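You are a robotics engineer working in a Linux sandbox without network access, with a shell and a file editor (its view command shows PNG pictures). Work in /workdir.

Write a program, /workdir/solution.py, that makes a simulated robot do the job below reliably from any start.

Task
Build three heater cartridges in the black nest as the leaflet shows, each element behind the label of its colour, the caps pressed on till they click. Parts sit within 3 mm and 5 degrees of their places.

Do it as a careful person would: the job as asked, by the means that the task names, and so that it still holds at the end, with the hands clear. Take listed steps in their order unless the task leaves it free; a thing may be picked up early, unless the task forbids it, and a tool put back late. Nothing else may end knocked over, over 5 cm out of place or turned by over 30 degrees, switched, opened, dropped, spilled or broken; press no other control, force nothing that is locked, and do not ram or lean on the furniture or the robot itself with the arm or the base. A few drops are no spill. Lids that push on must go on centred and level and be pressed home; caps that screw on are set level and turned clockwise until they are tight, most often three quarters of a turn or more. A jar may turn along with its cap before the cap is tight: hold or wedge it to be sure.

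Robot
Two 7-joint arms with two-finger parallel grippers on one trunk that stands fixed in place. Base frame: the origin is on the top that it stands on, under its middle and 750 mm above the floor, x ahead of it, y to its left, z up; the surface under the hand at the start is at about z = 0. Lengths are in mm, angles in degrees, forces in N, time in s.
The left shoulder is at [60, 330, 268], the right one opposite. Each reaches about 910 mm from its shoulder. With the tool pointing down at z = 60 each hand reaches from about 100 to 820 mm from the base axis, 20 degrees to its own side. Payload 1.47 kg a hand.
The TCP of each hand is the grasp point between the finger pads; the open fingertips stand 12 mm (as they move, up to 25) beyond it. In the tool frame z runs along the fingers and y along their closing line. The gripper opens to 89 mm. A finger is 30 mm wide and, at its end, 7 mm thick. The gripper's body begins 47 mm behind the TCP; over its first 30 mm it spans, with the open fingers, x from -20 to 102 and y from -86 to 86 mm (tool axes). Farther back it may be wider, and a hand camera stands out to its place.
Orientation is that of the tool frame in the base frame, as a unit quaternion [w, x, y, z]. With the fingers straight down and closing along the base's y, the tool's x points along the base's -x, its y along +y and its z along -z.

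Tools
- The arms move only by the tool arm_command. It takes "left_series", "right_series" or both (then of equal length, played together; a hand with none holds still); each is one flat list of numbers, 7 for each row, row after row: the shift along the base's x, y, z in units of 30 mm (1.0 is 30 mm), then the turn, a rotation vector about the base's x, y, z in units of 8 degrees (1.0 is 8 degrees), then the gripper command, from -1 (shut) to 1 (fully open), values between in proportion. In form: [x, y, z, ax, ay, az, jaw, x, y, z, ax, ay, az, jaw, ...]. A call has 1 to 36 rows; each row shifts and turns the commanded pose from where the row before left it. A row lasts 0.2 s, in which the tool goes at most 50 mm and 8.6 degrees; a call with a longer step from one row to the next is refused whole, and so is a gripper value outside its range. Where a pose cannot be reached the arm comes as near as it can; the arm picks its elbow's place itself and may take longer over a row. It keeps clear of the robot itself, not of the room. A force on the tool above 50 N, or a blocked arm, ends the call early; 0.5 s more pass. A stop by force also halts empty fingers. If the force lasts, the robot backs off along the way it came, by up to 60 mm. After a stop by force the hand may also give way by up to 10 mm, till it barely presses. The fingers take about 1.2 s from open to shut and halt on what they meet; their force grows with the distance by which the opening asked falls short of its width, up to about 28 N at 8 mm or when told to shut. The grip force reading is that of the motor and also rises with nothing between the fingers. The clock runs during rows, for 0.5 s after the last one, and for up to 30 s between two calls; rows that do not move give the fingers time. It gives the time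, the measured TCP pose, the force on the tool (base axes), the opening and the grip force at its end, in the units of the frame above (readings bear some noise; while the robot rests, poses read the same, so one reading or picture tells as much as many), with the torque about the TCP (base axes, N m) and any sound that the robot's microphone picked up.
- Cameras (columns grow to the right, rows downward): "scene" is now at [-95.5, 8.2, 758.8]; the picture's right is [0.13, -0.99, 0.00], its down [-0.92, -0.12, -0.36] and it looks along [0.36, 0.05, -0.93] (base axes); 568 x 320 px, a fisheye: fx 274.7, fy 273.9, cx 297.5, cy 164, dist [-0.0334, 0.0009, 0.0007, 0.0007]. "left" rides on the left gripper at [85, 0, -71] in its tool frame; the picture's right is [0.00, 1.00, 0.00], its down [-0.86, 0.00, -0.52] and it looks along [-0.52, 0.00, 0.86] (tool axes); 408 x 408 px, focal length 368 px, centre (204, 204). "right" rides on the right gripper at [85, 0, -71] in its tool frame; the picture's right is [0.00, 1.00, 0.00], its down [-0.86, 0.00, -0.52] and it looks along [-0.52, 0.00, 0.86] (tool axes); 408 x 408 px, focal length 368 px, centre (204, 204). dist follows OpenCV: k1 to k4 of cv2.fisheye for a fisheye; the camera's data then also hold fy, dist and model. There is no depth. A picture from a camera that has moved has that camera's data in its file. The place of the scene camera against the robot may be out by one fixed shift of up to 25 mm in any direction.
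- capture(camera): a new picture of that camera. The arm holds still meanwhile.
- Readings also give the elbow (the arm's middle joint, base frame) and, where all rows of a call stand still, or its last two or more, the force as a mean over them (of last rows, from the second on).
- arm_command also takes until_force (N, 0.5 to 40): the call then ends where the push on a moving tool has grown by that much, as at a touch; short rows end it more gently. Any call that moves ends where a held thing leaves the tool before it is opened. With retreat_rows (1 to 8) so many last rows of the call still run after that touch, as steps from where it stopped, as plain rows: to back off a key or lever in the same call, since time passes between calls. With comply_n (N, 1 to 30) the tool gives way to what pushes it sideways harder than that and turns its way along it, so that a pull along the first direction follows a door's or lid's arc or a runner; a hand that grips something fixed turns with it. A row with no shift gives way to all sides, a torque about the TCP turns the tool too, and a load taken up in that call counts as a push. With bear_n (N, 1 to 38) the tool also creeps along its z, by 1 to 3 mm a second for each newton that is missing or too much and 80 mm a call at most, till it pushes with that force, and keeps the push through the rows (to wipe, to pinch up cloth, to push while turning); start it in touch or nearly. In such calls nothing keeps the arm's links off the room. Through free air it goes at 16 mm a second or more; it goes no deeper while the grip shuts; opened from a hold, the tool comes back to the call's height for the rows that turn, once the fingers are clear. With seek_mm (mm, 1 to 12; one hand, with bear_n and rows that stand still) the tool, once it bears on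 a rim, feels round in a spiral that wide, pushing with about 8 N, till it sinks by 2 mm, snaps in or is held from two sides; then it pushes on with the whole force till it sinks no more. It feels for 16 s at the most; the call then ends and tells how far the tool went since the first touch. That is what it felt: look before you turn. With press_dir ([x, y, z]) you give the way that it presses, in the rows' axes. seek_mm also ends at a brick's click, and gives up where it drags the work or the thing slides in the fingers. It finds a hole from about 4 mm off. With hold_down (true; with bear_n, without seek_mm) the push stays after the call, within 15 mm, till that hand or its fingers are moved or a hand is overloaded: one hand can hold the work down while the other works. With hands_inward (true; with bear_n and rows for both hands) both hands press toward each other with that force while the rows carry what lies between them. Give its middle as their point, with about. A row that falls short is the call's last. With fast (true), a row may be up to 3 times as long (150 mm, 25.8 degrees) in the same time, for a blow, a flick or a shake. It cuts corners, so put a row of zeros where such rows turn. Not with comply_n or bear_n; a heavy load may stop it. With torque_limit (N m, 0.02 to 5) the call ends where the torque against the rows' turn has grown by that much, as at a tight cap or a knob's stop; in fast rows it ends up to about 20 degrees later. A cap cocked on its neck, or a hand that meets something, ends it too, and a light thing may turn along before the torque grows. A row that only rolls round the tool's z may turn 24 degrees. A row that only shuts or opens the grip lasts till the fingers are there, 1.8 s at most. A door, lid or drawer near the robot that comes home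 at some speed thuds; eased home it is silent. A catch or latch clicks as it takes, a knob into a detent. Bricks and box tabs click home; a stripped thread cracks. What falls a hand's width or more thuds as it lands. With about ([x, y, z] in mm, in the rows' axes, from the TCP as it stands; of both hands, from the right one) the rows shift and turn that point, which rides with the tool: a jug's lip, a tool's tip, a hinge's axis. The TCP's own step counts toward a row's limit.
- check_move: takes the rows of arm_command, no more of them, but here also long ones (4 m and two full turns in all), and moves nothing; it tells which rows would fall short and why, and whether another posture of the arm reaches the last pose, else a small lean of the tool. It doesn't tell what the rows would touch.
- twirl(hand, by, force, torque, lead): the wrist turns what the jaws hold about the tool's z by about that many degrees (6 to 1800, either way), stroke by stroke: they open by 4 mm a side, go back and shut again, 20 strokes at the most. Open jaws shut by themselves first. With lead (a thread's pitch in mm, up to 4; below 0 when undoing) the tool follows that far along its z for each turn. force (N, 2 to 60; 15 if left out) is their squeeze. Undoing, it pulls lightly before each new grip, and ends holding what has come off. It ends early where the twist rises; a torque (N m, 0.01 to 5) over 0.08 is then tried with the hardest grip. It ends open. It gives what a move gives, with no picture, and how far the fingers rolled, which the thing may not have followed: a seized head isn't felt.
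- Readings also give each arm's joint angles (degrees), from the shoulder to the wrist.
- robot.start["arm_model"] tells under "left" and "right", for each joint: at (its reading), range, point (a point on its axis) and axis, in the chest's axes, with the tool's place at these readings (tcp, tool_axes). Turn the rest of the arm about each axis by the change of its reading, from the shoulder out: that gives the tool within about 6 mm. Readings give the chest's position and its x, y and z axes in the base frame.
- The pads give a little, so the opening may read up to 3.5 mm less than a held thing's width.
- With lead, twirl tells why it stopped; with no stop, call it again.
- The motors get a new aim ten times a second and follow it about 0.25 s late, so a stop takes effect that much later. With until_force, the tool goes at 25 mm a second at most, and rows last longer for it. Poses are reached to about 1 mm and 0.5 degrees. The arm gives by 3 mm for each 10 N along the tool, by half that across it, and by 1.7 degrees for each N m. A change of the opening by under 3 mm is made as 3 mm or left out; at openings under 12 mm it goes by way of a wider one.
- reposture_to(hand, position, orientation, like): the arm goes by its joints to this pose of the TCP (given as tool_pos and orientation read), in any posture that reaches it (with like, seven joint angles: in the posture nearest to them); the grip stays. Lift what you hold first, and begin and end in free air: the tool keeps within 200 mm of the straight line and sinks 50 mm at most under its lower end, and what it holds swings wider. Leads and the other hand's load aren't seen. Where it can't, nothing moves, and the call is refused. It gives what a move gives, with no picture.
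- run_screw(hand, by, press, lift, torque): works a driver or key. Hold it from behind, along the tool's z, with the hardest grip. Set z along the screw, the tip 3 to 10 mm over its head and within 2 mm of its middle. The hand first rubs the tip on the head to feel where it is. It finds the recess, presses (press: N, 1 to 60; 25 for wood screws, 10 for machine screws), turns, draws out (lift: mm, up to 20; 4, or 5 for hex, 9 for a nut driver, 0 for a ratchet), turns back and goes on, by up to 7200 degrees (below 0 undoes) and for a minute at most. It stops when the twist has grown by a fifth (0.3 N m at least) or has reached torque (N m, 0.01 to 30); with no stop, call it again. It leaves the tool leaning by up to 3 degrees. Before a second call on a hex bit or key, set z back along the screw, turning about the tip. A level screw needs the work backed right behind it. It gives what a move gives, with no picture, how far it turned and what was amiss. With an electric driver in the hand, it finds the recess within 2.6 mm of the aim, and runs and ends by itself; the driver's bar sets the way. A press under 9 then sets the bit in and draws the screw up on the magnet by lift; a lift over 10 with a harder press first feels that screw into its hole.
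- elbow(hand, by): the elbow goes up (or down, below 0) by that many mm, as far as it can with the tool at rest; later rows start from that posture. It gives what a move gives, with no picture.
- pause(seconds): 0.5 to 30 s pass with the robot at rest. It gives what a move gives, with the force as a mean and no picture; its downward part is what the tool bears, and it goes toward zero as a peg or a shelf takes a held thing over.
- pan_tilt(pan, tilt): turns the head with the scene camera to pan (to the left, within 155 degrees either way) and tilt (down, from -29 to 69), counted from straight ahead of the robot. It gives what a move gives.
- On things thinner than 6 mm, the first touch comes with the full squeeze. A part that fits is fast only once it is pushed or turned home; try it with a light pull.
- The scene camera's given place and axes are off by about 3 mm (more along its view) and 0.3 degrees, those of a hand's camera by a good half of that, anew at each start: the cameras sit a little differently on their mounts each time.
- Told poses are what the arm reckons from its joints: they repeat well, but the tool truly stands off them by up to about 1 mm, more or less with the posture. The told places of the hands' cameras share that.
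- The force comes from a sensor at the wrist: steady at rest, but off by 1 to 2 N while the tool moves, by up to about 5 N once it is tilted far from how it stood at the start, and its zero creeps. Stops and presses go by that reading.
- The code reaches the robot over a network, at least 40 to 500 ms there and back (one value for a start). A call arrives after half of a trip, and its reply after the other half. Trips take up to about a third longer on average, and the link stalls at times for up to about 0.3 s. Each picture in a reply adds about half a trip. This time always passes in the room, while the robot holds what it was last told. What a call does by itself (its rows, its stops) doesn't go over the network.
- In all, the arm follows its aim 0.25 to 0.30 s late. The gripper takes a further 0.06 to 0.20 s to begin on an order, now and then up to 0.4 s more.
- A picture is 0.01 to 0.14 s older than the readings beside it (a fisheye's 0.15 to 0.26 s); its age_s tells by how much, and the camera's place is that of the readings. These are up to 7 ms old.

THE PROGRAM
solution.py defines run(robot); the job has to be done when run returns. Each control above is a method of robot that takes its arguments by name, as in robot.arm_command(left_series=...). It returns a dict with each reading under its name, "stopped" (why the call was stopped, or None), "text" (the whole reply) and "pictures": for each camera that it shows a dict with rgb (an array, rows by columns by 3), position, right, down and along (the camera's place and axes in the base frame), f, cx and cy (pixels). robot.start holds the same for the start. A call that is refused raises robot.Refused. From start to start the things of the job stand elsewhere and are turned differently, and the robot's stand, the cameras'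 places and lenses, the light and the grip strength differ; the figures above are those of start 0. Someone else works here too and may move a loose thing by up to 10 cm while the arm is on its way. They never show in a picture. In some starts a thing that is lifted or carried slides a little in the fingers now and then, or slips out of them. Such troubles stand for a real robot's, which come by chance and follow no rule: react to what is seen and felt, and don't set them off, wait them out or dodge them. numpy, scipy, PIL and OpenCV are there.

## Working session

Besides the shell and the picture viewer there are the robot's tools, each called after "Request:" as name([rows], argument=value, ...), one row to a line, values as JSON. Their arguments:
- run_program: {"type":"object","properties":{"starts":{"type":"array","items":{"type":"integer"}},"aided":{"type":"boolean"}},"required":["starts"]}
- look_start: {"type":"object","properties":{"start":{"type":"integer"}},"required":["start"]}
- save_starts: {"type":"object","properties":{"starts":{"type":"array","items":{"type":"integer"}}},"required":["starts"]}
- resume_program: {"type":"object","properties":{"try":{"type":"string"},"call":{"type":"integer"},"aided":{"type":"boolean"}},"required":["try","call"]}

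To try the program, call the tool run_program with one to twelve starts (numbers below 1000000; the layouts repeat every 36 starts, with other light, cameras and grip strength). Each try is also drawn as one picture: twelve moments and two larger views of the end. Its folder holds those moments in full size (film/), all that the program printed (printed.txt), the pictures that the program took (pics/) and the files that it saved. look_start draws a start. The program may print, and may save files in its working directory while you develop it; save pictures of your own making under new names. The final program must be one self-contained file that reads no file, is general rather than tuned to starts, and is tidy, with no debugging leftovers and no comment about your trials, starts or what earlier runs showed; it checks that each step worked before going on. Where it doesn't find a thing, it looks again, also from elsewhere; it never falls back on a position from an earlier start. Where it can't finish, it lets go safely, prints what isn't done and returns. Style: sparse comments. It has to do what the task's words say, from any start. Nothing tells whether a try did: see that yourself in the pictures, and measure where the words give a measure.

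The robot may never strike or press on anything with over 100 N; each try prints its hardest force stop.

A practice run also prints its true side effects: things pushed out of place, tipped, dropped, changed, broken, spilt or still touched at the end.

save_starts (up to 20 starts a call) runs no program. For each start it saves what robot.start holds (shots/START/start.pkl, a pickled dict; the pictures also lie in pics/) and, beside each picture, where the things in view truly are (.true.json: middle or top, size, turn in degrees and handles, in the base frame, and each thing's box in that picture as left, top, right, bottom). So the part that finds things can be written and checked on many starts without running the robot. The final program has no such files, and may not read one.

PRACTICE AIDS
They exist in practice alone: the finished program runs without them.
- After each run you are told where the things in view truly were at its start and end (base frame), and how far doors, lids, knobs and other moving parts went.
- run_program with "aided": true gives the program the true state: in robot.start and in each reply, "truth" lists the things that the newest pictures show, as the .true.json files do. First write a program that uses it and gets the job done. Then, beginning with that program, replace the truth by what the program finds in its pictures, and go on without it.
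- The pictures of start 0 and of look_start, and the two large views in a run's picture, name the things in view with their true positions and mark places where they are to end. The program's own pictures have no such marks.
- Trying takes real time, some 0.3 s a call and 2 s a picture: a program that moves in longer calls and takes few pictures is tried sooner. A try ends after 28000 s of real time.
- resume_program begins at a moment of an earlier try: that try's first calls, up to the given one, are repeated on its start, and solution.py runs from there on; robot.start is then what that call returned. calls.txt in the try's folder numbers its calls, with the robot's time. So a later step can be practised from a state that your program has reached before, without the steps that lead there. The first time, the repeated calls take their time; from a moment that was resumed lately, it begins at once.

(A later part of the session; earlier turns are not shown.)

```bash
cd /workdir; wc -l src/*.py; cat src/00_head.py src/10_view.py
```

```text
   64 src/00_head.py
   88 src/10_view.py
  100 src/15_edges.py
  109 src/20_nest.py
  258 src/30_parts.py
   49 src/35_hand.py
  149 src/37_bench.py
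   93 src/38_fallen.py
  212 src/40_arm.py
  683 src/50_job.py
 1805 total
"""Builds three heater cartridges: barrels, elements, wick tubes, seals, caps."""
import copy
import itertools
import math
from dataclasses import dataclass, replace

import cv2
import numpy as np
from scipy import ndimage
from scipy.linalg import block_diag
from scipy.optimize import least_squares, minimize
from scipy.spatial.transform import Rotation

UP = np.array([0.0, 0.0, 1.0])
HANDS = ("left", "right")
COLOURS = ("red", "yellow", "blue")


def unit(v):
    v = np.asarray(v, float)
    return v / (np.linalg.norm(v, axis=-1, keepdims=True) + 1e-12)


def norm(v):
    return float(np.linalg.norm(v))


def wrap(angle):
    return (angle + 180.0) % 360.0 - 180.0


def heading(angle):
    return np.array([math.cos(math.radians(angle)), math.sin(math.radians(angle)), 0.0])


def bearing(v):
    return math.degrees(math.atan2(v[1], v[0]))


def turn(rotvec):
    """Rotation matrix of a rotation vector in degrees."""
    return cv2.Rodrigues(np.radians(np.asarray(rotvec, float)))[0]


def turn_between(a, b):
    return Rotation.from_matrix(b @ a.T).as_rotvec(degrees=True)


def angle_between(a, b):
    return math.degrees(math.acos(np.clip(unit(a) @ unit(b), -1, 1)))


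def at_height(p, z):
    return np.array([p[0], p[1], z], float)


class Trouble(Exception):
    """The job cannot go on."""


class Dropped(Exception):
    """A part has left the fingers."""


# ---------------------------------------------------------------- pictures

class View:
    """A picture together with its camera's geometry."""

    def __init__(self, data, camera):
        self.camera = camera
        self.told_place = np.array(data["position"], float)
        u, _, v = np.linalg.svd(np.array([data["right"], data["down"], data["along"]], float))
        self.told_axes = u @ v
        self.place, self.axes, self.drift = self.told_place, self.told_axes, np.zeros(3)
        self.focal = np.array([data["f"], data.get("fy", data["f"])], float)
        self.centre = np.array([data["cx"], data["cy"]], float) - 0.5
        self.dist = data.get("dist") if data.get("model") == "fisheye" else None
        self.rgb = np.asarray(data["rgb"])[..., :3].astype(np.float32)
        self.size = np.array(self.rgb.shape[1::-1])
        self.covered = None
        self._tints = None

    def without(self, mask):
        """The same view with the masked pixels taken as out of sight."""
        other = copy.copy(self)
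        other.covered = mask.astype(np.float32)
        return other

    def correct(self, mount):
        """Applies a mounting error: shift (mm) and turn (degrees) in the camera's axes."""
        self.place = self.told_place - self.drift + mount[:3] @ self.told_axes
        self.axes = turn(mount[3:]) @ self.told_axes
        return self

    def _bend(self, t):
        k = self.dist
        return t * (1 + k[0] * t ** 2 + k[1] * t ** 4 + k[2] * t ** 6 + k[3] * t ** 8)

    def project(self, points):
        q = (np.asarray(points, float) - self.place) @ self.axes.T
        if self.dist is None:
            return self.centre + self.focal * q[..., :2] / np.maximum(q[..., 2:], 1.0)
        r = np.linalg.norm(q[..., :2], axis=-1, keepdims=True) + 1e-9
        return self.centre + self.focal * q[..., :2] / r * self._bend(np.arctan2(r, q[..., 2:]))

    def on_plane(self, pixels, z):
        q = (np.asarray(pixels, float) - self.centre) / self.focal
        if self.dist is not None:
            r = np.linalg.norm(q, axis=-1, keepdims=True) + 1e-9
            t = r
            for _ in range(6):
                t = t + r - self._bend(t)
            q = q / r * np.tan(np.minimum(t, 1.5))
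        ray = np.concatenate([q, np.ones_like(q[..., :1])], -1) @ self.axes
        return self.place + ray * (z - self.place[2]) / np.minimum(ray[..., 2:], -1e-3)

    def shows(self, pixels, margin=1.0):
        inside = np.all((pixels >= margin) & (pixels <= self.size - 1 - margin), axis=-1)
        return inside if self.covered is None else inside & (self.sample(pixels, self.covered) < 0.01)

    def sample(self, pixels, image=None):
        image = self.rgb if image is None else image
        at = [pixels[..., 1], pixels[..., 0]]
        if image.ndim == 2:
            return ndimage.map_coordinates(image, at, order=1, mode="nearest", output=np.float32)
        return np.stack([self.sample(pixels, image[..., c]) for c in range(image.shape[2])], -1)

    def scale(self, point):
        """Pixels per millimetre at a point."""
        return self.focal[0] / norm(point - self.place)

    @property
    def tints(self):
        """Masks of the green table top and of the three colours; white-balanced log ratios."""
        if self._tints is None:
            rgb = cv2.GaussianBlur(self.rgb, (0, 0), 0.8) + 6
            gr, gb = np.log(rgb[..., 1] / rgb[..., 0]), np.log(rgb[..., 1] / rgb[..., 2])
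            green = (gr > 0.13) & (gr < 0.55) & (gb > -0.12) & (gb < 0.3)
            if green.mean() > 0.05:
                gb = gb - np.clip(np.median(gb[green]) - 0.06, -0.08, 0.08)
                gr = gr - np.clip(np.percentile(gr[green], 70) - 0.29, -0.05, 0.06)
            light = rgb.mean(-1) - 6
            self._tints = {
                "table": (gr > 0.115) & (gb > -0.13) & (gb < 0.3) & (light > 14) & (light < 190),
                "red": (gr < -0.45) & (gb < 0.3),
                "yellow": (gb > 0.6) & (gr < 0.05) & (gr > -0.45),
                "blue": (gb < -0.3) & (gr > 0.1),
                "gr": gr, "gb": gb, "light": light}
        return self._tints
```

```bash
cd /workdir; cat src/40_arm.py
```

```text
# ---------------------------------------------------------------- arms

ROW_MM, ROW_DEG = 20.0, 6.0
ELBOW_RADIUS, ELBOW_REACH, WRIST_RADIUS = 48.0, 105.0, 95.0


class Chain:
    """One arm's kinematics."""

    def __init__(self, model, chest):
        self.zero, self.limits = np.array(model["at"], float), np.array(model["range"], float)
        self.points, self.spins = np.array(model["point"]) + chest, unit(model["axis"])
        self.tcp, self.axes = np.array(model["tcp"]) + chest, np.array(model["tool_axes"]).T
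        self.shoulder = self.points[0]
        self.side = float(np.sign(self.shoulder[1]))
        self.wall = WALL_Y

    def forward(self, joints):
        """The TCP, the tool's axes, and a point and a direction for each joint."""
        r, t, points, spins = np.eye(3), np.zeros(3), [], []
        for point, spin, angle in zip(self.points, self.spins, joints - self.zero):
            points.append(r @ point + t)
            spins.append(r @ spin)
            m = turn(spin * angle)
            t, r = t + r @ (point - m @ point), r @ m
        return r @ self.tcp + t, r @ self.axes, np.array(points), np.array(spins)

    def solve(self, pose, joints):
        ease, axes = np.array([1, 1, 0.1, 1, 0.6, 1, 1]), pose.axes
        for _ in range(25):
            at, now, points, spins = self.forward(joints)
            miss = np.concatenate([pose.at - at, 200 * cv2.Rodrigues(axes @ now.T)[0].ravel()])
            if norm(miss) < 0.5:
                return joints if np.all(np.abs(joints - self.limits.mean(1)) < np.ptp(self.limits, axis=1) / 2 - 2) else None
            slopes = np.vstack([np.cross(spins, at - points).T, 200 * spins.T]) * ease
            step = ease * (slopes.T @ np.linalg.solve(slopes @ slopes.T + 25 * np.eye(6), miss))
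            joints = joints + np.degrees(step * min(1, 0.4 / np.abs(step).max()))
        return None

    def wall_gap(self, joints):
        """How far the elbow, a drum along its joint's axis, and the wrist keep from the side wall."""
        _, _, points, spins = self.forward(joints)
        along = min(abs(spins[3, 1]), 1.0)
        elbow = points[3, 1] - ELBOW_REACH * along - ELBOW_RADIUS * math.sqrt(1 - along ** 2)
        return min(elbow, points[4, 1] - WRIST_RADIUS) - self.wall

    def post_gap(self, joints):
        points = self.forward(joints)[2]
        return np.linalg.norm(np.linspace(points[3], points[5], 12)[:, :2] - POST[1][:2], axis=1).min()

    def posture(self, pose):
        """Joint angles for a pose, with the elbow upright and the arm clear of the wall and the post; or None."""
        way = bearing(pose.at - 200 * pose.axes[:, 2] - self.shoulder)
        joints = self.solve(pose, np.array([-self.side * way, -10, 0, 140, 0, 50, self.side * wrap(pose.yaw - way)]))
        fine = joints is not None and joints[5] > -10 and self.wall_gap(joints) > 18 and self.post_gap(joints) > 68
        return joints if fine else None

    def is_easy(self, pose):
        """Whether the arm reaches a pose without folding up or crowding the post."""
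        joints = self.posture(pose)
        return joints is not None and joints[3] < 168 and self.post_gap(joints) > 125


class Arm:
    """One hand: its commanded pose, its camera and what it holds."""

    def __init__(self, robot, name):
        self.robot, self.name, self.reading = robot, name, robot.start
        self.chain = Chain(robot.start["arm_model"][name], np.array(robot.start["chest position"]))
        self.at, self.axes = self.measured()
        self.asked = self.opening
        first = View(robot.start["pictures"][name], name)
        self.camera_at = (first.told_place - self.at) @ self.axes
        self.camera_axes = first.told_axes @ self.axes
        self.mount, self.drift = np.zeros(6), np.zeros(3)
        self.held = self.held_as_seen = None
        self.parked = self.clicked = False

    def read(self, what):
        return self.reading[f"{self.name}_{what}"]

    @property
    def opening(self):
        return self.read("opening")

    @property
    def joints(self):
        return np.array(self.read("joint angles"), float)

    def measured(self):
        w, x, y, z = self.read("orientation")
        return np.array(self.read("tool_pos"), float), Rotation.from_quat([x, y, z, w]).as_matrix()

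    @property
    def pose(self):
        return Pose.of(self.at, self.axes)

    @property
    def load(self):
        """The held part in the base frame."""
        return self.held.from_tool(*self.measured())

    @property
    def tips_height(self):
        return self.measured()[0][2] - tip_depth(self.opening)

    @property
    def grips(self):
        return self.opening > self.asked + 0.3

    def around(self, radius, way, z, yaw=0.0, lean=0.0):
        """A pose given from the shoulder; yaw counts from the way to it."""
        return Pose(at_height(self.chain.shoulder + radius * heading(way), z), way + yaw, lean)

    def outline(self):
        points = hand_points(max(self.opening, self.asked))
        return points if self.held is None else np.concatenate([points, self.held.surface()])

    def rows(self, path, step=ROW_MM):
        rows, at, axes = [], self.at, self.axes
        jaw = 2 * np.clip(self.asked / FULL_OPENING, 0, 1) - 1
        for pose in path:
            shift, rotvec = pose.at - at, turn_between(axes, pose.axes)
            n = max(1, math.ceil(max(norm(shift) / step, norm(rotvec) / ROW_DEG)))
            rows += [[*(shift / n / 30), *(rotvec / n / 8), jaw]] * n
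            at, axes = pose.at, pose.axes
        return rows

    def series(self, rows):
        return {f"{self.name}_series": [float(v) for row in rows for v in row]}

    def take(self, reading):
        """Takes in a reading; returns whether the hand is where it was sent."""
        self.reading, self.parked = reading, False
        at, axes = self.measured()
        arrived = not reading["stopped"] and norm(at - self.at) < 4 and norm(turn_between(axes, self.axes)) < 2
        log(self.name, "at", at, "err", at - self.at, "F", self.read("force"), "w", self.opening, self.read("grip_force"), "t", reading["t"], "gap", round(self.chain.wall_gap(self.joints)), extra(reading))
        if not arrived:
            self.at, self.axes = at, axes
        sounds = " ".join(line for line in reading["text"].splitlines() if line.startswith("heard"))
        self.clicked |= "snap" in sounds or "click" in sounds
        if self.held is not None and ("left the tool" in str(reading["stopped"]) or not self.grips):
            raise Dropped(self)
        return arrived

    def send(self, rows, **options):
        for i in range(0, len(rows), 36):
            reading = self.robot.arm_command(**self.series(rows[i:i + 36]), **options)
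            for row in rows[i:i + 36]:
                self.at = self.at + 30 * np.array(row[:3])
                self.axes = turn(8 * np.array(row[3:6])) @ self.axes
            if not self.take(reading):
                return False
        return True

    def follow(self, *path, step=ROW_MM, rest=0, **options):
        return self.send(self.rows(list(path) + [path[-1]] * rest, step), **options)

    def rise(self, z):
        for _ in range(3):
            if self.at[2] < z - 1:
                self.follow(self.pose.moved((z - self.at[2]) * UP))

    def bear(self, force, **options):
        """Pushes along the fingers with a steady force."""
        self.follow(self.pose, rest=5, bear_n=force, **options)
        self.at = self.measured()[0]

    def can_follow(self, *path):
        text = self.robot.check_move(**self.series(self.rows(path, 40.0)))["text"]
        log("check", text[:300]) if "fall short" in text else 0
        return "fall short" not in text

    def grip(self, opening):
        self.asked = opening
        self.send([[0.0] * 6 + self.rows([self.pose])[0][6:]])

    def swing(self, pose, joints):
        """Goes to a pose by the joints; returns whether it got there, or None if that is refused."""
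        x, y, z, w = Rotation.from_matrix(pose.axes).as_quat()
        try:
            reading = self.robot.reposture_to(hand=self.name, position=pose.at.tolist(),
                                              orientation=[w, x, y, z], like=joints.tolist())
        except self.robot.Refused as refusal:
            log("refused", pose, joints, str(refusal)[:300])
            return None
        self.at, self.axes = pose.at.copy(), pose.axes
        log("swing", np.round(joints), np.round(reading[self.name + "_joint angles"] - joints))
        return self.take(reading)

    def look(self):
        view = View(self.robot.capture(camera=self.name)["pictures"][self.name], self.name)
        view.opening, view.held, view.read_pose = self.opening, self.held, self.measured()
        keep(self.locate(view))
        return self.locate(view)

    def locate(self, view):
        view.drift = self.drift
        view.tool_axes = view.told_axes.T @ self.camera_axes
        view.tool_at = view.told_place - self.drift - view.tool_axes @ self.camera_at
        return view.correct(self.mount)

    def match_camera(self, views):
        """Finds how the camera's told poses lie against the hand's, from pictures at several wrist angles."""
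        self.camera_axes = Rotation.from_matrix([v.told_axes @ v.read_pose[1] for v in views]).mean().as_matrix()
        slopes = np.vstack([np.hstack([v.told_axes.T @ self.camera_axes, np.eye(3)[:, :2]]) for v in views])
        x = np.linalg.lstsq(slopes, np.concatenate([v.told_place - v.read_pose[0] for v in views]), rcond=None)[0]
        self.camera_at, self.drift = x[:3], at_height(x[3:], 0)
        for view in views:
            self.locate(view)
```

```bash
cd /workdir; head -c 29000 src/50_job.py
```

```text
# ---------------------------------------------------------------- grasps

GRIP_DEPTH = {"barrel": 22.0, "wick": 12.0, "seal": 6.8, "cap": 12.0, **dict.fromkeys(COLOURS, 14.0)}
SQUEEZE = {"barrel": 8.0, "wick": 7.0, "seal": 6.0, "cap": 8.0, **dict.fromkeys(COLOURS, 8.0)}
HOVER, CARRY = 125.0, 100.0
STEEP = 0.87   # a part whose axis rises more steeply is taken like a standing one
PARK = {"left": 25.0, "right": -8.0}


@dataclass
class Grasp:
    arm: Arm
    part: Part
    yaw: float
    lean: float
    play: float = 18.0
    shift: float = 0.0   # off the part's middle, across the fingers' closing line
    room: float = 0.0
    cost: float = 0.0

    @property
    def endwise(self):
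        return abs(self.part.axis @ heading(self.yaw + 90)) > 0.7

    @property
    def alongside(self):
        return abs(self.part.axis[2]) < STEEP and not self.endwise

    @property
    def width(self):
        return self.part.shape.height if self.endwise else self.part.shape.grip_width

    @property
    def opening(self):
        return min(self.width + self.play, FULL_OPENING)

    @property
    def catches(self):
        """Whether the fingers meet enough of the part, and not an element's foot."""
        part = self.part
        if self.alongside or self.endwise:
            reach = 9 + self.alongside * part.shape.height / 2
            return (-9 if part.kind in COLOURS else -reach) <= self.shift <= reach
        high = part.middle + (part.shape.height / 2 - 3.5) * UP
        x, _, z = (high - self.pose.at) @ self.pose.axes
        return abs(self.shift) < 9 and z < tip_depth(self.width) and abs(x) < 24 + part.shape.height / 2

    @property
    def pose(self):
        """The hand round the part, its fingertips clear of what the part rests on."""
        part = self.part
        sin, cos = math.sin(math.radians(self.lean)), math.cos(math.radians(self.lean))
        floor = NEST_TOP + 0.8 if min(part.foot[2], part.top[2]) > NEST_TOP - 1 else 0.0
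        if self.alongside:
            spot = part.point(min(part.shape.height / 2, 28.0) + self.shift)
            wanted = spot[2] - 9
        elif self.endwise:
            spot, wanted = part.middle + self.shift * heading(self.yaw), part.middle[2] - 12
        else:
            above = part.shape.height / 2 - GRIP_DEPTH[part.kind]
            spot, wanted = part.middle + max(above + 5, 0) * part.axis / part.axis[2], part.middle[2] + above
            # a leaning hand has to reach past the middle of a flat part
            inset = min(self.lean, 10 if part.axis[2] > 0 else 4) * (wanted < floor + 6)
            spot = spot + (self.shift - inset) * heading(self.yaw)
        tips = at_height(spot, max(wanted, floor + 1.2 + 15 * abs(sin)))
        return Pose(tips + tip_depth(self.width) * (sin * heading(self.yaw) + cos * UP), self.yaw, self.lean)

    def hover(self, out):
        pose = self.pose
        return pose.moved(out * max(HOVER - pose.at[2], 55))

    def way_out(self, bench):
        """How far the open hand keeps from other things, and which way it leaves: upward, else along the fingers."""
        points, pose = hand_points(self.opening), self.pose
        if bench.nest.beside(self.part.middle) < 45:
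            points = np.concatenate([points, finger_points(self.width, 1), finger_points(self.width, -1)])
        room, best = bench.room_at(points, pose, [self.part]), (-1.0, UP)
        if room > 0 and (pose.at + points[points[:, 2] < -40] @ pose.axes.T)[:, 2].min() > 5:
            for out in (UP, -pose.axes[:, 2]):
                if best[0] < min(room, 10):
                    rooms = [bench.room_at(points, pose.moved(out * d), [self.part]) for d in (CARRY / 2, CARRY)]
                    best = max(best, (min(room, *rooms), out), key=lambda o: o[0])
        return best

    def outlook(self, bench):
        """A pose near the way in from which the camera sees the part."""
        behind, points, options = self.hover(-self.pose.axes[:, 2]), hand_points(self.opening), []
        for back in (45, 20, 0) if self.lean >= 0 else (0, -30, -60):
            pose = replace(behind, at=at_height(behind.at - back * heading(self.yaw), max(behind.at[2], HOVER - 25)))
            joints = self.arm.chain.posture(pose)
            if joints is not None and joints[3] < 172:
                options.append((min(bench.room_at(points, pose), 12), pose))
        return max(options, key=lambda o: o[0])[1] if options else behind


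def grasp_choices(arm, part, stopgaps):
    """For each way round the part, its grasps with the preferred lean first, and what that way costs.

    A stopgap only serves to take the part to where a better grasp can be had.
    """
    offset = part.middle - arm.chain.shoulder
    if abs(part.axis[2]) < STEEP:
        for side in [part] if part.shape.mouth or part.kind in COLOURS else [part, part.flipped()]:
            way = bearing(side.axis)
            yield [Grasp(arm, side, way, lean) for lean in (33, 29, 25)], 0
            yield [Grasp(arm, side, way + 180, lean) for lean in (-57, -61)], 30
            for yaw in (way, way + 180) if stopgaps else ():
                yield [Grasp(arm, side, yaw, lean) for lean in (0, 10, 20, -15, -30)], 150
        if stopgaps and part.shape.height > 2 * part.shape.radius and abs(part.axis[2]) < 0.25:
            for turned in (90, -90):
                yield [Grasp(arm, part, bearing(part.axis) + turned, lean) for lean in (0, 10, -10)], 200
    else:
        leans = range(0, 40 if stopgaps else 1, 3)
        for turned in range(-165, 166, 15):
            yaw = bearing(offset) + turned
            cost = abs(turned) / 30 + 100 * abs(part.axis @ heading(yaw + 90))
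            if part.axis[2] < 0:
                yield [Grasp(arm, part, yaw, lean) for lean in (30, 26)], cost
            yield [Grasp(arm, part, yaw, lean) for lean in leans if stopgaps or part.axis[2] > 0], cost + 150 * (part.axis[2] < 0)


def grasps(arms, bench, part, play=18.0, shift=0.0, stopgaps=True):
    found = []
    for arm in arms:
        if arm.chain.side * part.middle[1] < (-200 if part.middle[0] > 180 else -100):
            continue
        offset = (part.middle - arm.chain.shoulder)[:2]
        for choices, cost in grasp_choices(arm, part, stopgaps):
            for grasp in choices:
                grasp.play, grasp.shift = play, shift
                wrist = offset + 272 * math.sin(math.radians(grasp.lean)) * heading(grasp.yaw)[:2]
                if norm(wrist) < 210 or not grasp.catches:
                    continue
                grasp.room, out = grasp.way_out(bench)
                joints = arm.chain.posture(grasp.pose) if grasp.room > 1.5 else None
                if joints is not None and arm.chain.posture(grasp.pose.moved(CARRY * out)) is not None:
                    grasp.cost = (cost + 300 / (min(grasp.room, 25) + 2) + norm(offset) / 25 + 5 * arm.parked
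                                  + abs(joints[6] - arm.joints[6]) / 45 + 2 * abs(shift) + abs(play - 18) / 2
                                  + (grasp.lean + 20) * (part.stance == "upright" and grasp.lean > 0))
                    if grasp.lean < 0 and not arm.chain.is_easy(grasp.pose.moved(CARRY * out)):
                        grasp.cost += 150
                    found.append(grasp)
                    if grasp.room > 10:
                        break
    return found


# ---------------------------------------------------------------- moving and looking

class Worker:
    """Gets the hands about and keeps track of what is on the table."""

    def __init__(self, robot):
        self.robot = robot
        self.arms = [Arm(robot, name) for name in HANDS]
        self.bench = Bench([arm.chain.shoulder for arm in self.arms])
        self.nests = {}

    def gaps(self, arm, start, goal):
        """How far the hand and the elbow keep clear along the way that the joints take."""
        points, gaps = arm.outline()[::2], []
        lowest = min(arm.chain.forward(joints)[0][2] for joints in (start, goal)) - 50
        for joints in np.linspace(start, goal, 3 + int(np.abs(goal - start).max() / 5)):
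            at, axes, _, _ = arm.chain.forward(joints)
            placed = at_height(at, max(at[2], lowest)) + points @ axes.T
            gaps.append((min(self.bench.clearance(placed), placed[:, 2].min() - 10), arm.chain.wall_gap(joints)))
        return np.array(gaps)

    def is_free(self, arm, postures, margin):
        """Whether a route keeps clear; its first and last legs may come as near as its ends are."""
        legs = [self.gaps(arm, a, b) for a, b in zip([arm.joints] + postures, postures)]
        wanted = np.full((len(legs), 2), (margin, 14.0))
        for end in (0, -1):
            wanted[end] = np.minimum(wanted[end], legs[end][end] - 2)
        return all(np.all(leg >= least) for leg, least in zip(legs, wanted))

    def routes(self, arm, goal):
        """Lists of poses that end at the goal: straight there, then by ever wider and higher ways."""
        def via(pose, radius, z, sector, lean):
            offset, side = pose.at - arm.chain.shoulder, arm.chain.side
            way = side * np.clip(side * bearing(offset), -sector, sector + 20)
            return arm.around(max(norm(offset[:2]), radius) if z < 300 else radius, way, max(pose.at[2], z),
                              np.clip(wrap(pose.yaw - bearing(offset)), -165, 165), pose.lean * lean)

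        yield [goal]
        for how in ((0, 150, 45, 1), (290, 160, 55, 0), (290, 210, 55, 0), (340, 380, 50, 0), (290, 380, 70, 0)):
            first, last = via(arm.pose, *how), via(goal, *how)
            yield from ([last, goal], [first, goal], [first, last, goal])

    def swing_to(self, arm, goal):
        if arm.chain.posture(goal) is None:
            return False
        for margin, route in itertools.product((14.0, 5.0), self.routes(arm, goal)):
            postures = [arm.chain.posture(pose) for pose in route]
            if all(joints is not None for joints in postures) and self.is_free(arm, postures, margin):
                for pose, joints in zip(route, postures):
                    arrived = arm.swing(pose, joints)
                    if not arrived:
                        break
                if arrived is not None or (pose is goal and len(route) > 1 and route[-2].at[2] > 200):
                    return bool(arrived)
        log("no route", arm.pose, goal)
        return False

    def travel(self, arm, goal):
        """Brings a hand to a pose in free air, with the other one out of the way."""
        for other in self.arms:
            if other is not arm and not other.parked:
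                self.park(other)
        return self.swing_to(arm, goal)

    def park(self, arm):
        pose = arm.around(290, PARK[arm.name], 330, np.clip(arm.chain.side * arm.joints[6], -90, 90))
        if not self.swing_to(arm, pose):
            arm.rise(380)
            if not self.swing_to(arm, pose):
                raise Trouble(f"the {arm.name} hand cannot get out of the way")
        arm.parked = True

    def look_round(self, radius, way):
        views = []
        for arm in self.arms:
            sense = math.copysign(1, arm.chain.side * arm.joints[6])
            for yaw in (135, 67.5, 0, -67.5, -135):
                if self.swing_to(arm, arm.around(radius, way * arm.chain.side, 330, sense * yaw)):
                    views.append(arm.look())
        return views

    def survey(self):
        views, bench = [], self.bench
        for arm in self.arms:
            arm.asked = FULL_OPENING
            arm.rise(380)
        for radius, way in ((290, -14), (330, -30), (300, 0)):
            views += self.look_round(radius, way)
            bench.nest = find_nest(views + [View(self.robot.start["pictures"]["scene"], "scene")])
            if bench.nest is not None:
                break
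        else:
            raise Trouble("the nest was not found")
        for view in views:
            bench.observe(view)
        for arm in self.arms:
            arm.chain.wall = bench.wall
        log("wall", bench.wall, bench.back, bench.nest.centre)
        for arm in self.arms[::-1]:
            views += self.calibrate(arm, [view for view in views if view.camera == arm.name])
        bench.parts, bench.nest = [], self.nests["left"]
        for view in views:
            bench.observe(self.arms[HANDS.index(view.camera)].locate(view))
        log("parts", [(p.kind, p.foot[:2].round().tolist(), round(float(p.score), 2)) for p in bench.parts], "MISSING", bench.missing())

    def calibrate(self, arm, earlier):
        nest, views = self.bench.nest, []
        way = bearing(nest.centre - arm.chain.shoulder)
        for shots in (((250, 120), (135, 120), (135, 0), (135, -120)), ((160, 60), (160, 0), (160, -60))):
            sense = math.copysign(1, arm.chain.side * arm.joints[6])
            for z, yaw in shots:
                if self.travel(arm, Pose(at_height(nest.centre, z), way + sense * yaw)):
                    views.append(arm.look())
            if len(views) > 2:
                arm.match_camera(earlier + views)
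                arm.mount, self.nests[arm.name], share = calibrate(views, nest)
                log("calibrated", arm.name, arm.mount, self.nests[arm.name], share, len(views))
                if share > 0.5:
                    return views
        raise Trouble(f"the {arm.name} camera does not show the nest clearly")

    def look_at(self, spot, toward):
        """Takes in a picture of the table round a spot, if it can be from the given side."""
        options = []
        for arm, yaw, aside, z in itertools.product(self.arms, range(0, 360, 30), (60, 120), (230, 320)):
            pose = Pose(at_height(spot + aside * heading(yaw), z), yaw)
            reach = norm((pose.at - arm.chain.shoulder)[:2])
            if 230 < reach < 560 and pose.at[0] > 120 and self.bench.room_at(arm.outline()[::2], pose) > 25:
                options.append((abs(wrap(yaw - toward)) + aside / 2 + z / 2 + reach / 10 + 20 * arm.parked, arm, pose))
        for _, arm, pose in sorted(options, key=lambda o: o[0])[:16]:
            if arm.chain.is_easy(pose) and self.travel(arm, pose):
                view = arm.look()
                self.bench.observe(view)
                log("looked at", spot, [(p.kind, p.stance, p.middle[:2].round().tolist(), round(float(p.score), 2)) for p in self.bench.near(spot, 200) if p.stance != "upright"], "MISSING", self.bench.missing())
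                return [view]
        return []

    def look_for(self, kinds, near=None):
        """Looks round a spot, round the nest and then over the whole table till no part of these kinds is missing."""
        bench, views = self.bench, []
        centre = bench.nest.centre if near is None else near
        spots = [np.array([x, y, 0.0]) for x in (40, 220, 400, bench.back - 150) for y in (-450, -270, -90, 90, 270, 450)]
        spots.sort(key=lambda spot: norm(spot - centre))
        looks = [(centre, toward) for toward in (0, 120, 240)] + [(bench.nest.centre, toward) for toward in (300, 60, 180)]
        for n, (spot, toward) in enumerate(looks + [(spot, toward) for toward in (0, 135) for spot in spots], 1):
            if not set(kinds) & set(bench.missing()):
                return
            bench.upset = True
            views += self.look_at(spot, toward)
            if n in (3, 6):
                for kind in sorted(bench.missing(), key=lambda k: k not in kinds):
                    part = find_fallen(views, bench, kind)
                    if part is not None:
                        bench.parts.append(part)


# ---------------------------------------------------------------- taking and putting down

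def tilt(part):
    """The lean at which the hand holds a part upright; the part is given in the tool's axes."""
    return -math.degrees(math.atan2(part.axis[0], -part.axis[2]))


def carrying(arm, foot, yaw):
    """The pose at which the held part stands upright on a point."""
    pose = Pose(np.zeros(3), yaw, tilt(arm.held))
    return pose.moved(foot - pose.axes @ arm.held.foot)


def in_hand(view, part, search):
    """Where a held part shows, if it can only shift across the fingers' length."""
    x, y, _ = view.tool_axes.T
    strain = np.clip(1 - (view.opening + 0.5) / part.shape.grip_width, 0, 0.3)
    part = replace(part.from_tool(view.tool_at, view.tool_axes), squash=strain * np.outer(y, y))
    seen = refine([view], part, [3 * x, 3 * y], search=search)
    return seen.in_tool(view.tool_at, view.tool_axes)


class Handler(Worker):
    """Picks parts up and puts them down."""

    def __init__(self, robot):
        super().__init__(robot)
        self.failed, self.keep_free = [], []

    def best_grasp(self, parts):
        def failures(grasp):
            return sum(old.arm is grasp.arm and norm(old.part.middle - grasp.part.middle) < 10
                       and abs(wrap(old.yaw - grasp.yaw)) < 25 and abs(old.lean - grasp.lean) < 9 for old in self.failed)

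        found, best = [], None
        for plays, shifts in (((18,), (0,)), ((9, 36), (0, 3, 7, -7)), ((9,), (13, -13, 20, -20, 28, -28))):
            for part, play, shift in itertools.product(parts, plays, shifts):
                found += [grasp for grasp in grasps(self.arms, self.bench, part, play, shift) if failures(grasp) < 2]
            best = min(found, key=lambda grasp: grasp.cost + 100 * failures(grasp), default=None)
            if best is not None and best.room > 4 and best.cost < 150:
                break
        return best

    def confirm(self, view, part):
        """The part as a close picture shows it, or None if it is not there."""
        bench = self.bench
        bench.forget(part.middle, 8)
        bench.observe(view)
        seen = next((p for p in bench.near(part.middle, 12) if p.kind == part.kind and p.score > 0.5), None)
        if seen is None:
            seen = refine_resting(view.without(behind_hand(view)), part, search=7.0)
            inside = np.nonzero(seen.silhouette(view, 0, view.size[::-1]))
            log("confirm by edges", part.kind, part.foot, seen.foot, round(seen.score, 2), len(inside[0]), [(p.kind, round(float(p.score), 2)) for p in bench.near(part.middle, 12)])
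            if (len(inside[0]) < 200 or seen.score < 0.45 or np.mean(view.tints["table"][inside]) > 0.25
                    or colour_match(view, seen, inside) < 0.7):
                return None
            seen = right_way_round(view, seen) if bench.upset else seen
        seen = as_before(view, seen, part)
        log("confirm", part.kind, part.foot, seen.foot, seen.stance, round(float(seen.score), 2))
        bench.forget(seen.middle, 12)
        bench.parts.append(seen)
        return seen

    def pick(self, grasp):
        """Takes a part and lifts it; returns whether that worked."""
        arm, bench = grasp.arm, self.bench
        if arm.opening > grasp.opening + 3:
            arm.grip(grasp.opening)
        log("pick", grasp.part.kind, grasp.part.stance, grasp.part.foot, arm.name, grasp.yaw, grasp.lean, "cost", grasp.cost)
        if not self.travel(arm, grasp.outlook(bench)):
            return False
        part = self.confirm(arm.look(), grasp.part)
        if part is None:
            self.look_for([grasp.part.kind], grasp.part.middle)
            return False
        if angle_between(part.axis, grasp.part.axis) > 20:
            return False
        if abs(part.axis[2]) < STEEP:
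            grasp.yaw += wrap(bearing(part.axis) - bearing(grasp.part.axis))
        grasp.part, arm.asked = part, grasp.opening
        room, out = grasp.way_out(bench)
        if room < 1 or not arm.can_follow(grasp.hover(out), grasp.pose):
            return False
        arm.follow(grasp.hover(out), rest=3)
        bench.parts.remove(part)
        if not (arm.follow(grasp.pose, until_force=4.0) and self.close_on(grasp)):
            arm.follow(grasp.hover(out))
            self.look_for([part.kind], part.middle)
            return False
        arm.follow(arm.pose.moved(10 * UP), arm.pose.moved(CARRY * out))
        return True

    def close_on(self, grasp):
        """Shuts the fingers; opens them again unless the part sits between them as planned."""
        arm = grasp.arm
        arm.grip(grasp.width - SQUEEZE[grasp.part.kind])
        if arm.grips and arm.opening < grasp.width + 2.5:
            view = arm.look()
            held = grasp.part.in_tool(view.tool_at, view.tool_axes)
            held.axis = unit(held.axis * (1, grasp.endwise, 1))
            held.foot[1] -= held.middle[1]
            seen = in_hand(view, held, 5.0)
            log("held", held.foot, held.axis, "seen", seen.foot - held.foot, seen.score)
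            if abs(seen.foot[0] - held.foot[0]) < 3 and seen.score > 0.3:
                arm.held, arm.held_as_seen = held, seen
                return True
        arm.grip(grasp.opening)
        return False

    def has_slid(self, arm, view):
        before = arm.held_as_seen
        now = in_hand(view, before, 2.0)
        log("in hand", now.foot - before.foot, now.score, before.score, "w", arm.opening)
        shift = min(abs(now.foot[0] - part.foot[0]) for part in (before, arm.held))
        return shift > (1.8 if before.kind in COLOURS else 1.2) or now.score < 0.6 * before.score

    def let_go(self, arm):
        width, arm.held = max(arm.held.shape.grip_width, arm.opening), None
        arm.grip(width + 12)
        arm.rise(HOVER)

    def places(self, arm):
        """Poses that put the held part on free table, upright if the hand can lean so far; best first."""
        leans = [wrap(tilt(arm.held) + turned) for turned in (0, 90, -90, 180)]
        lean = arm.pose.lean if abs(arm.held.axis[1]) > 0.7 else next(lean for lean in leans if -66 < lean < 40)
        points = np.concatenate([hand_points(min(arm.opening + 20, FULL_OPENING)), arm.held.surface()])
        options = []
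        for radius, way, turned in itertools.product((245, 280, 320, 370, 420), range(-80, 41, 8), range(-135, 181, 45)):
            spot = arm.around(radius, arm.chain.side * way, 0, turned, lean)
            part = arm.held.from_tool(np.zeros(3), spot.axes)
            pose = spot.moved(-at_height(part.middle, part.surface()[:, 2].min()))
            part = arm.held.from_tool(pose.at, pose.axes)
            room = self.bench.room_at(points[::2], pose)
            if room > 6 and on_table(part.middle):
                crowding = sum(max(reach - norm((part.middle - p)[:2]), 0) for p, reach in self.keep_free)
                options.append((900 / min(room, 35) + norm(pose.at - arm.at) / 30 + abs(turned) / 60 + crowding, pose, part))
        options.sort(key=lambda o: o[0])
        for stopgaps in (False, True):
            for _, pose, part in options:
                if all(arm.chain.is_easy(p) for p in (pose, pose.moved(CARRY * UP))) and any(
                        grasp.room > 8 and (stopgaps or grasp.cost < 140)
                        for grasp in grasps([arm], self.bench, part, stopgaps=stopgaps)):
                    yield pose, part

    def set_aside(self, arm):
        """Puts the held part on a free place, from where it can be taken afresh."""
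        for pose, part in itertools.islice(self.places(arm), 6):
            log("aside", pose, part.stance, part.middle)
            if not self.travel(arm, pose.moved(CARRY * UP)):
                continue
            arm.follow(pose.moved(25 * UP), until_force=3.0)
            arm.follow(pose.moved(-6 * UP), step=2.5, until_force=3.0)
            log("set down at", arm.at[2] - pose.at[2])
            if arm.at[2] < pose.at[2] + 20:
                part.score = 0.6
                self.bench.parts.append(part)
                self.let_go(arm)
                return
            arm.rise(pose.at[2] + CARRY)
        raise Trouble(f"there is no free place for the {arm.held.kind}")


# ---------------------------------------------------------------- the job

STEPS = (("barrel",), COLOURS, ("wick",), ("seal",), ("cap",))
ENTRY = {"barrel": NEST_TOP, "wick": STEM_TIP, "seal": STEM_TIP, "cap": STEM_TIP, **dict.fromkeys(COLOURS, RIM)}
# heights of a part's foot, as (low enough, aimed at): over the stem's tip, and in its place
THREADED = {"wick": (69.0, 66.0), "seal": (69.0, 66.0), "cap": (62.5, 60.5)}
INSERTED = {"barrel": (8.5, 1.0), "wick": (53.0, 26.0), "seal": (59.0, 52.0), "cap": (54.5, 47.0),
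            **dict.fromkeys(COLOURS, (12.5, 5.0))}
STACK_HEIGHT = {"barrel": RIM, "wick": RIM, "seal": 62.7, "cap": 66.8, **dict.fromkeys(COLOURS, RIM)}
TRIES = 24


def find_socket(view, centre):
    rim = ring(SOCKET_R, 0.0, 60)
    points = centre + rim.points
    start = best_shift(view, points, rim.runs, shift_grid(3.0, 0.5))
    x, share = fit_edges(lambda v: [(view, points + [v[0], v[1], 0], rim.runs, 0.15 * v[2])],
                         [*start[:2], 0], [9, 9, 3], (2.5, 1.5))
    return centre + [x[0], x[1], 0] if share > 0.5 else centre


def find_barrel(view, centre):
    return refine([view], Part("barrel", at_height(centre, FLOOR), UP), LEVEL, search=3.0, lowest=45.0)


def find_stem(view, centre, colour):
    return refine([view], Part(colour, at_height(centre, FLOOR + 4), UP), LEVEL, search=2.5, lowest=55.0)


def shows_seated(view, centre, colour, kind):
    """Whether a picture shows a barrel, an element or a wick in its place."""
    view = view.without(behind_hand(view))
    barrel = find_barrel(view, centre)
    stem = find_stem(view, barrel.foot, colour)
    tip = view.project(np.array([stem.point(h) for h in np.linspace(52, 65, 14)]))
    rim = view.project(at_height(barrel.foot, RIM) + ring(14.5, 0.0, 36).points)
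    coloured, across = (np.mean(view.sample(pixels, view.tints[colour].astype(np.float32))) for pixels in (tip, rim))

    def light(radius, z):
        points = at_height(barrel.foot, z) + ring(radius, 0.0, 36).points
        points = points[np.argsort(np.linalg.norm(points - view.place, axis=1))[:18]]
        return np.median(view.sample(view.project(points), view.tints["light"]))

    filled = light(8.0, 55.0) / light(14.5, RIM)
    log("SEATED?", kind, "barrel", barrel.foot - centre, round(barrel.score, 2), "stem", round(stem.score, 2), round(float(coloured), 2), "across", round(float(across), 2), "filled", round(float(filled), 2))
    if barrel.score < 0.45 or norm((barrel.foot - centre)[:2]) > 2.5:
        return False
    return kind == "barrel" or (coloured > 0.6 and across < 0.15 and (kind != "wick" or filled > 0.65))


class Job(Handler):
    def nest_pose(self, arm, i):
        """A pose over a socket from which the camera sees past the held part."""
        centre = self.nests[arm.name].socket(i)
        way, body, options = bearing(centre - arm.chain.shoulder), hand_points(50), []
        for turned in range(-150, 151, 15):
            pose = carrying(arm, at_height(centre - 30 * heading(way + turned), CARRY), way + turned)
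            room = self.bench.room_at(body[body[:, 2] < -40], carrying(arm, at_height(centre, FLOOR + 20), way + turned))
            options.append((300 / np.clip(room, 0.1, 30) + abs(turned - arm.chain.side * arm.joints[6]) / 45, pose))
        return [pose for _, pose in sorted(options, key=lambda o: o[0])]

    def lower(self, arm, aim, yaw, enough, goal):
        """Lowers the held part's foot toward a goal height, feeling for the way if it catches too soon."""
        soft = arm.held.kind in ("wick", "seal")
        if arm.load.foot[2] > goal + 5:
            arm.follow(carrying(arm, at_height(aim, arm.held.from_tool(arm.at, arm.axes).foot[2]), yaw), rest=1)
            arm.follow(carrying(arm, at_height(aim, goal), yaw), step=3.0, until_force=5.0 if soft else 12.0)
            log("STOP", arm.held.kind, arm.load.foot - at_height(aim, 0), "tips", arm.tips_height)
        for width in (2.0, 3.5):
            if arm.load.foot[2] > enough:
                arm.bear(4.0 if soft else 8.0, seek_mm=width)
                log("SEEK", arm.held.kind, arm.load.foot - at_height(aim, 0), "tips", arm.tips_height)
        return arm.load.foot[2] <= enough

    def insert(self, arm, i):
        """Brings the held part into its place and lets go; if that fails, it stays in the hand."""
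        kind, nest = arm.held.kind, self.nests[arm.name]
        if not any(self.travel(arm, pose) for pose in self.nest_pose(arm, i)[:4]):
            return False
        view, yaw = arm.look(), arm.pose.yaw
        if self.has_slid(arm, view):
            return False
        view = view.without(behind_hand(view))
        if kind == "barrel":
            first = last = find_socket(view, nest.socket(i))
        else:
            barrel = find_barrel(view, nest.socket(i))
            first = last = barrel.foot if barrel.score > 0.4 else nest.socket(i)
            if kind in THREADED:
                stem = find_stem(view, last, nest.colours[i])
                first = stem.foot if stem.score > 0.4 else last
        log("aim", (last - nest.socket(i))[:2], (first - last)[:2])
        arm.clicked = False
        arm.follow(*(carrying(arm, at_he
```

```bash
cd /workdir; tail -c +28900 src/50_job.py
```

```text
ket(i))[:2], (first - last)[:2])
        arm.clicked = False
        arm.follow(*(carrying(arm, at_height(first, z), yaw) for z in (CARRY - 5, ENTRY[kind] + 8)), step=12)
        if (kind not in THREADED or self.lower(arm, first, yaw, *THREADED[kind])) and self.lower(arm, last, yaw, *INSERTED[kind]):
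            self.let_go(arm)
            return True
        arm.rise(arm.at[2] + CARRY - arm.load.foot[2])
        return False

    def touch(self, arm, i):
        """Sets the fingertips on a stack, one on each side of the stem; returns its height."""
        arm.asked = 19.0
        pose = Pose(at_height(self.nests[arm.name].socket(i), HOVER), arm.pose.yaw)
        arm.follow(pose, rest=4)
        arm.follow(replace(pose, at=at_height(pose.at, 72 + tip_depth(19))), until_force=3.0)
        if arm.tips_height < 73.5:
            arm.follow(replace(pose, at=at_height(pose.at, 52 + tip_depth(19))), step=2.0, until_force=3.0)
        log("TOUCH", arm.tips_height)
        return arm.tips_height

    def press_home(self, arm):
        """Presses on a cap that the fingertips touch, harder till it clicks."""
        for force in (25.0, 38.0, 38.0):
            if not arm.clicked:
                arm.bear(force)
                log("PRESS", force, arm.tips_height, arm.read("force"), arm.clicked)
        for force in (42.0, 47.0):
            if not arm.clicked:
                arm.follow(arm.pose.moved(-0.3 * (force - arm.read("force")[2]) * UP), step=1.0, rest=3)
                log("PRESS", force, arm.tips_height, arm.read("force"), arm.clicked)
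        return arm.clicked

    def is_seated(self, arm, i, kind):
        """Checks a part that was left in a socket; seals and caps are pressed down."""
        nest = self.nests[arm.name]
        if kind not in ("seal", "cap") and shows_seated(arm.look(), nest.socket(i), nest.colours[i], kind):
            return True
        if self.touch(arm, i) > STACK_HEIGHT[kind] + 2:
            arm.bear(6.0)
        seated = abs(arm.tips_height - STACK_HEIGHT[kind]) < 2.5
        if seated and kind == "cap":
            seated = self.press_home(arm)
        arm.rise(HOVER)
        if seated and kind not in ("seal", "cap"):
            arm.grip(45.0)
            seated = shows_seated(arm.look(), nest.socket(i), nest.colours[i], kind)
        return seated

    def choose(self, kinds):
        """A grasp for one of the parts that are due, or for a part that is in their way."""
        bench = self.bench
        if not any(bench.loose(kind) for kind in kinds):
            self.look_for(kinds)
        parts = [part for kind in kinds for part in bench.loose(kind)]
        if not parts:
            raise Trouble("a part was not found: " + ", ".join(k for k in kinds if bench.wanted(k)))
        grasp = self.best_grasp([part for part in parts if bench.nest.beside(part.middle) < 0]) or self.best_grasp(parts)
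        hemmed_in = [] if grasp else parts
        for other in [p for part in hemmed_in for p in bench.near(part.middle, 130) if p not in parts]:
            grasp = grasp or self.best_grasp([other])
        if grasp is None:
            raise Trouble(f"the {parts[0].kind} is out of reach")
        self.keep_free = [(grasp.part.middle, 40)] + [(part.middle, 150) for part in hemmed_in]
        return grasp

    def add_part(self, level):
        """One attempt at the next part of a step."""
        bench, grasp = self.bench, self.choose(STEPS[level])
        arm, kind, i = grasp.arm, grasp.part.kind, None
        try:
            if not self.pick(grasp):
                self.failed.append(grasp)
                return
            if kind in STEPS[level] and abs(tilt(arm.held)) < 4 and grasp.part.stance == "upright":
                i = min((i for i in range(3) if len(bench.built[i]) == level and (level != 1 or bench.nest.colours[i] == kind)),
                        key=lambda i: norm(bench.nest.socket(i) - arm.chain.shoulder))
            if i is None or not self.insert(arm, i):
                self.set_aside(arm)
                return
            last_seen = bench.nest.socket(i)
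        except Dropped:
            last_seen, arm.held, bench.upset = arm.load.middle, None, True
            log("DROPPED", kind, last_seen)
            arm.grip(grasp.width + 12)
            arm.rise(HOVER)
        if i is not None and norm((last_seen - bench.nest.socket(i))[:2]) < 15 and self.is_seated(arm, i, kind):
            bench.built[i].append(kind)
            log("BUILT", kind, i)
        else:
            self.look_for([kind], last_seen)

    def build(self):
        self.survey()
        if self.bench.missing():
            self.look_for(self.bench.missing())
        for level, kinds in enumerate(STEPS):
            for _ in range(TRIES):
                if any(self.bench.wanted(kind) for kind in kinds):
                    self.add_part(level)
            if any(self.bench.wanted(kind) for kind in kinds):
                raise Trouble("too many attempts failed")

    def clear_hands(self):
        """Puts down what is held, and takes both hands away."""
        for arm in self.arms:
            try:
                if arm.held is not None:
                    self.set_aside(arm)
            except (Trouble, Dropped):
                arm.held = None
                arm.follow(arm.pose.moved(-2 * CARRY * UP), until_force=3.0)
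                arm.grip(arm.opening + 15)
            if not arm.parked:
                arm.rise(HOVER)
                self.park(arm)


def run(robot):
    job = Job(robot)
    for step in (job.build, job.clear_hands):
        try:
            step()
        except (Trouble, robot.Refused) as trouble:
            print("Stopped:", trouble)
            log("TROUBLE", trouble)
    left = [f"{job.bench.wanted(kind)} x {kind}" for kind in STOCK if job.bench.wanted(kind)]
    print("Not done: still to be fitted are " + ", ".join(left) if left else "All three cartridges are built.")
```

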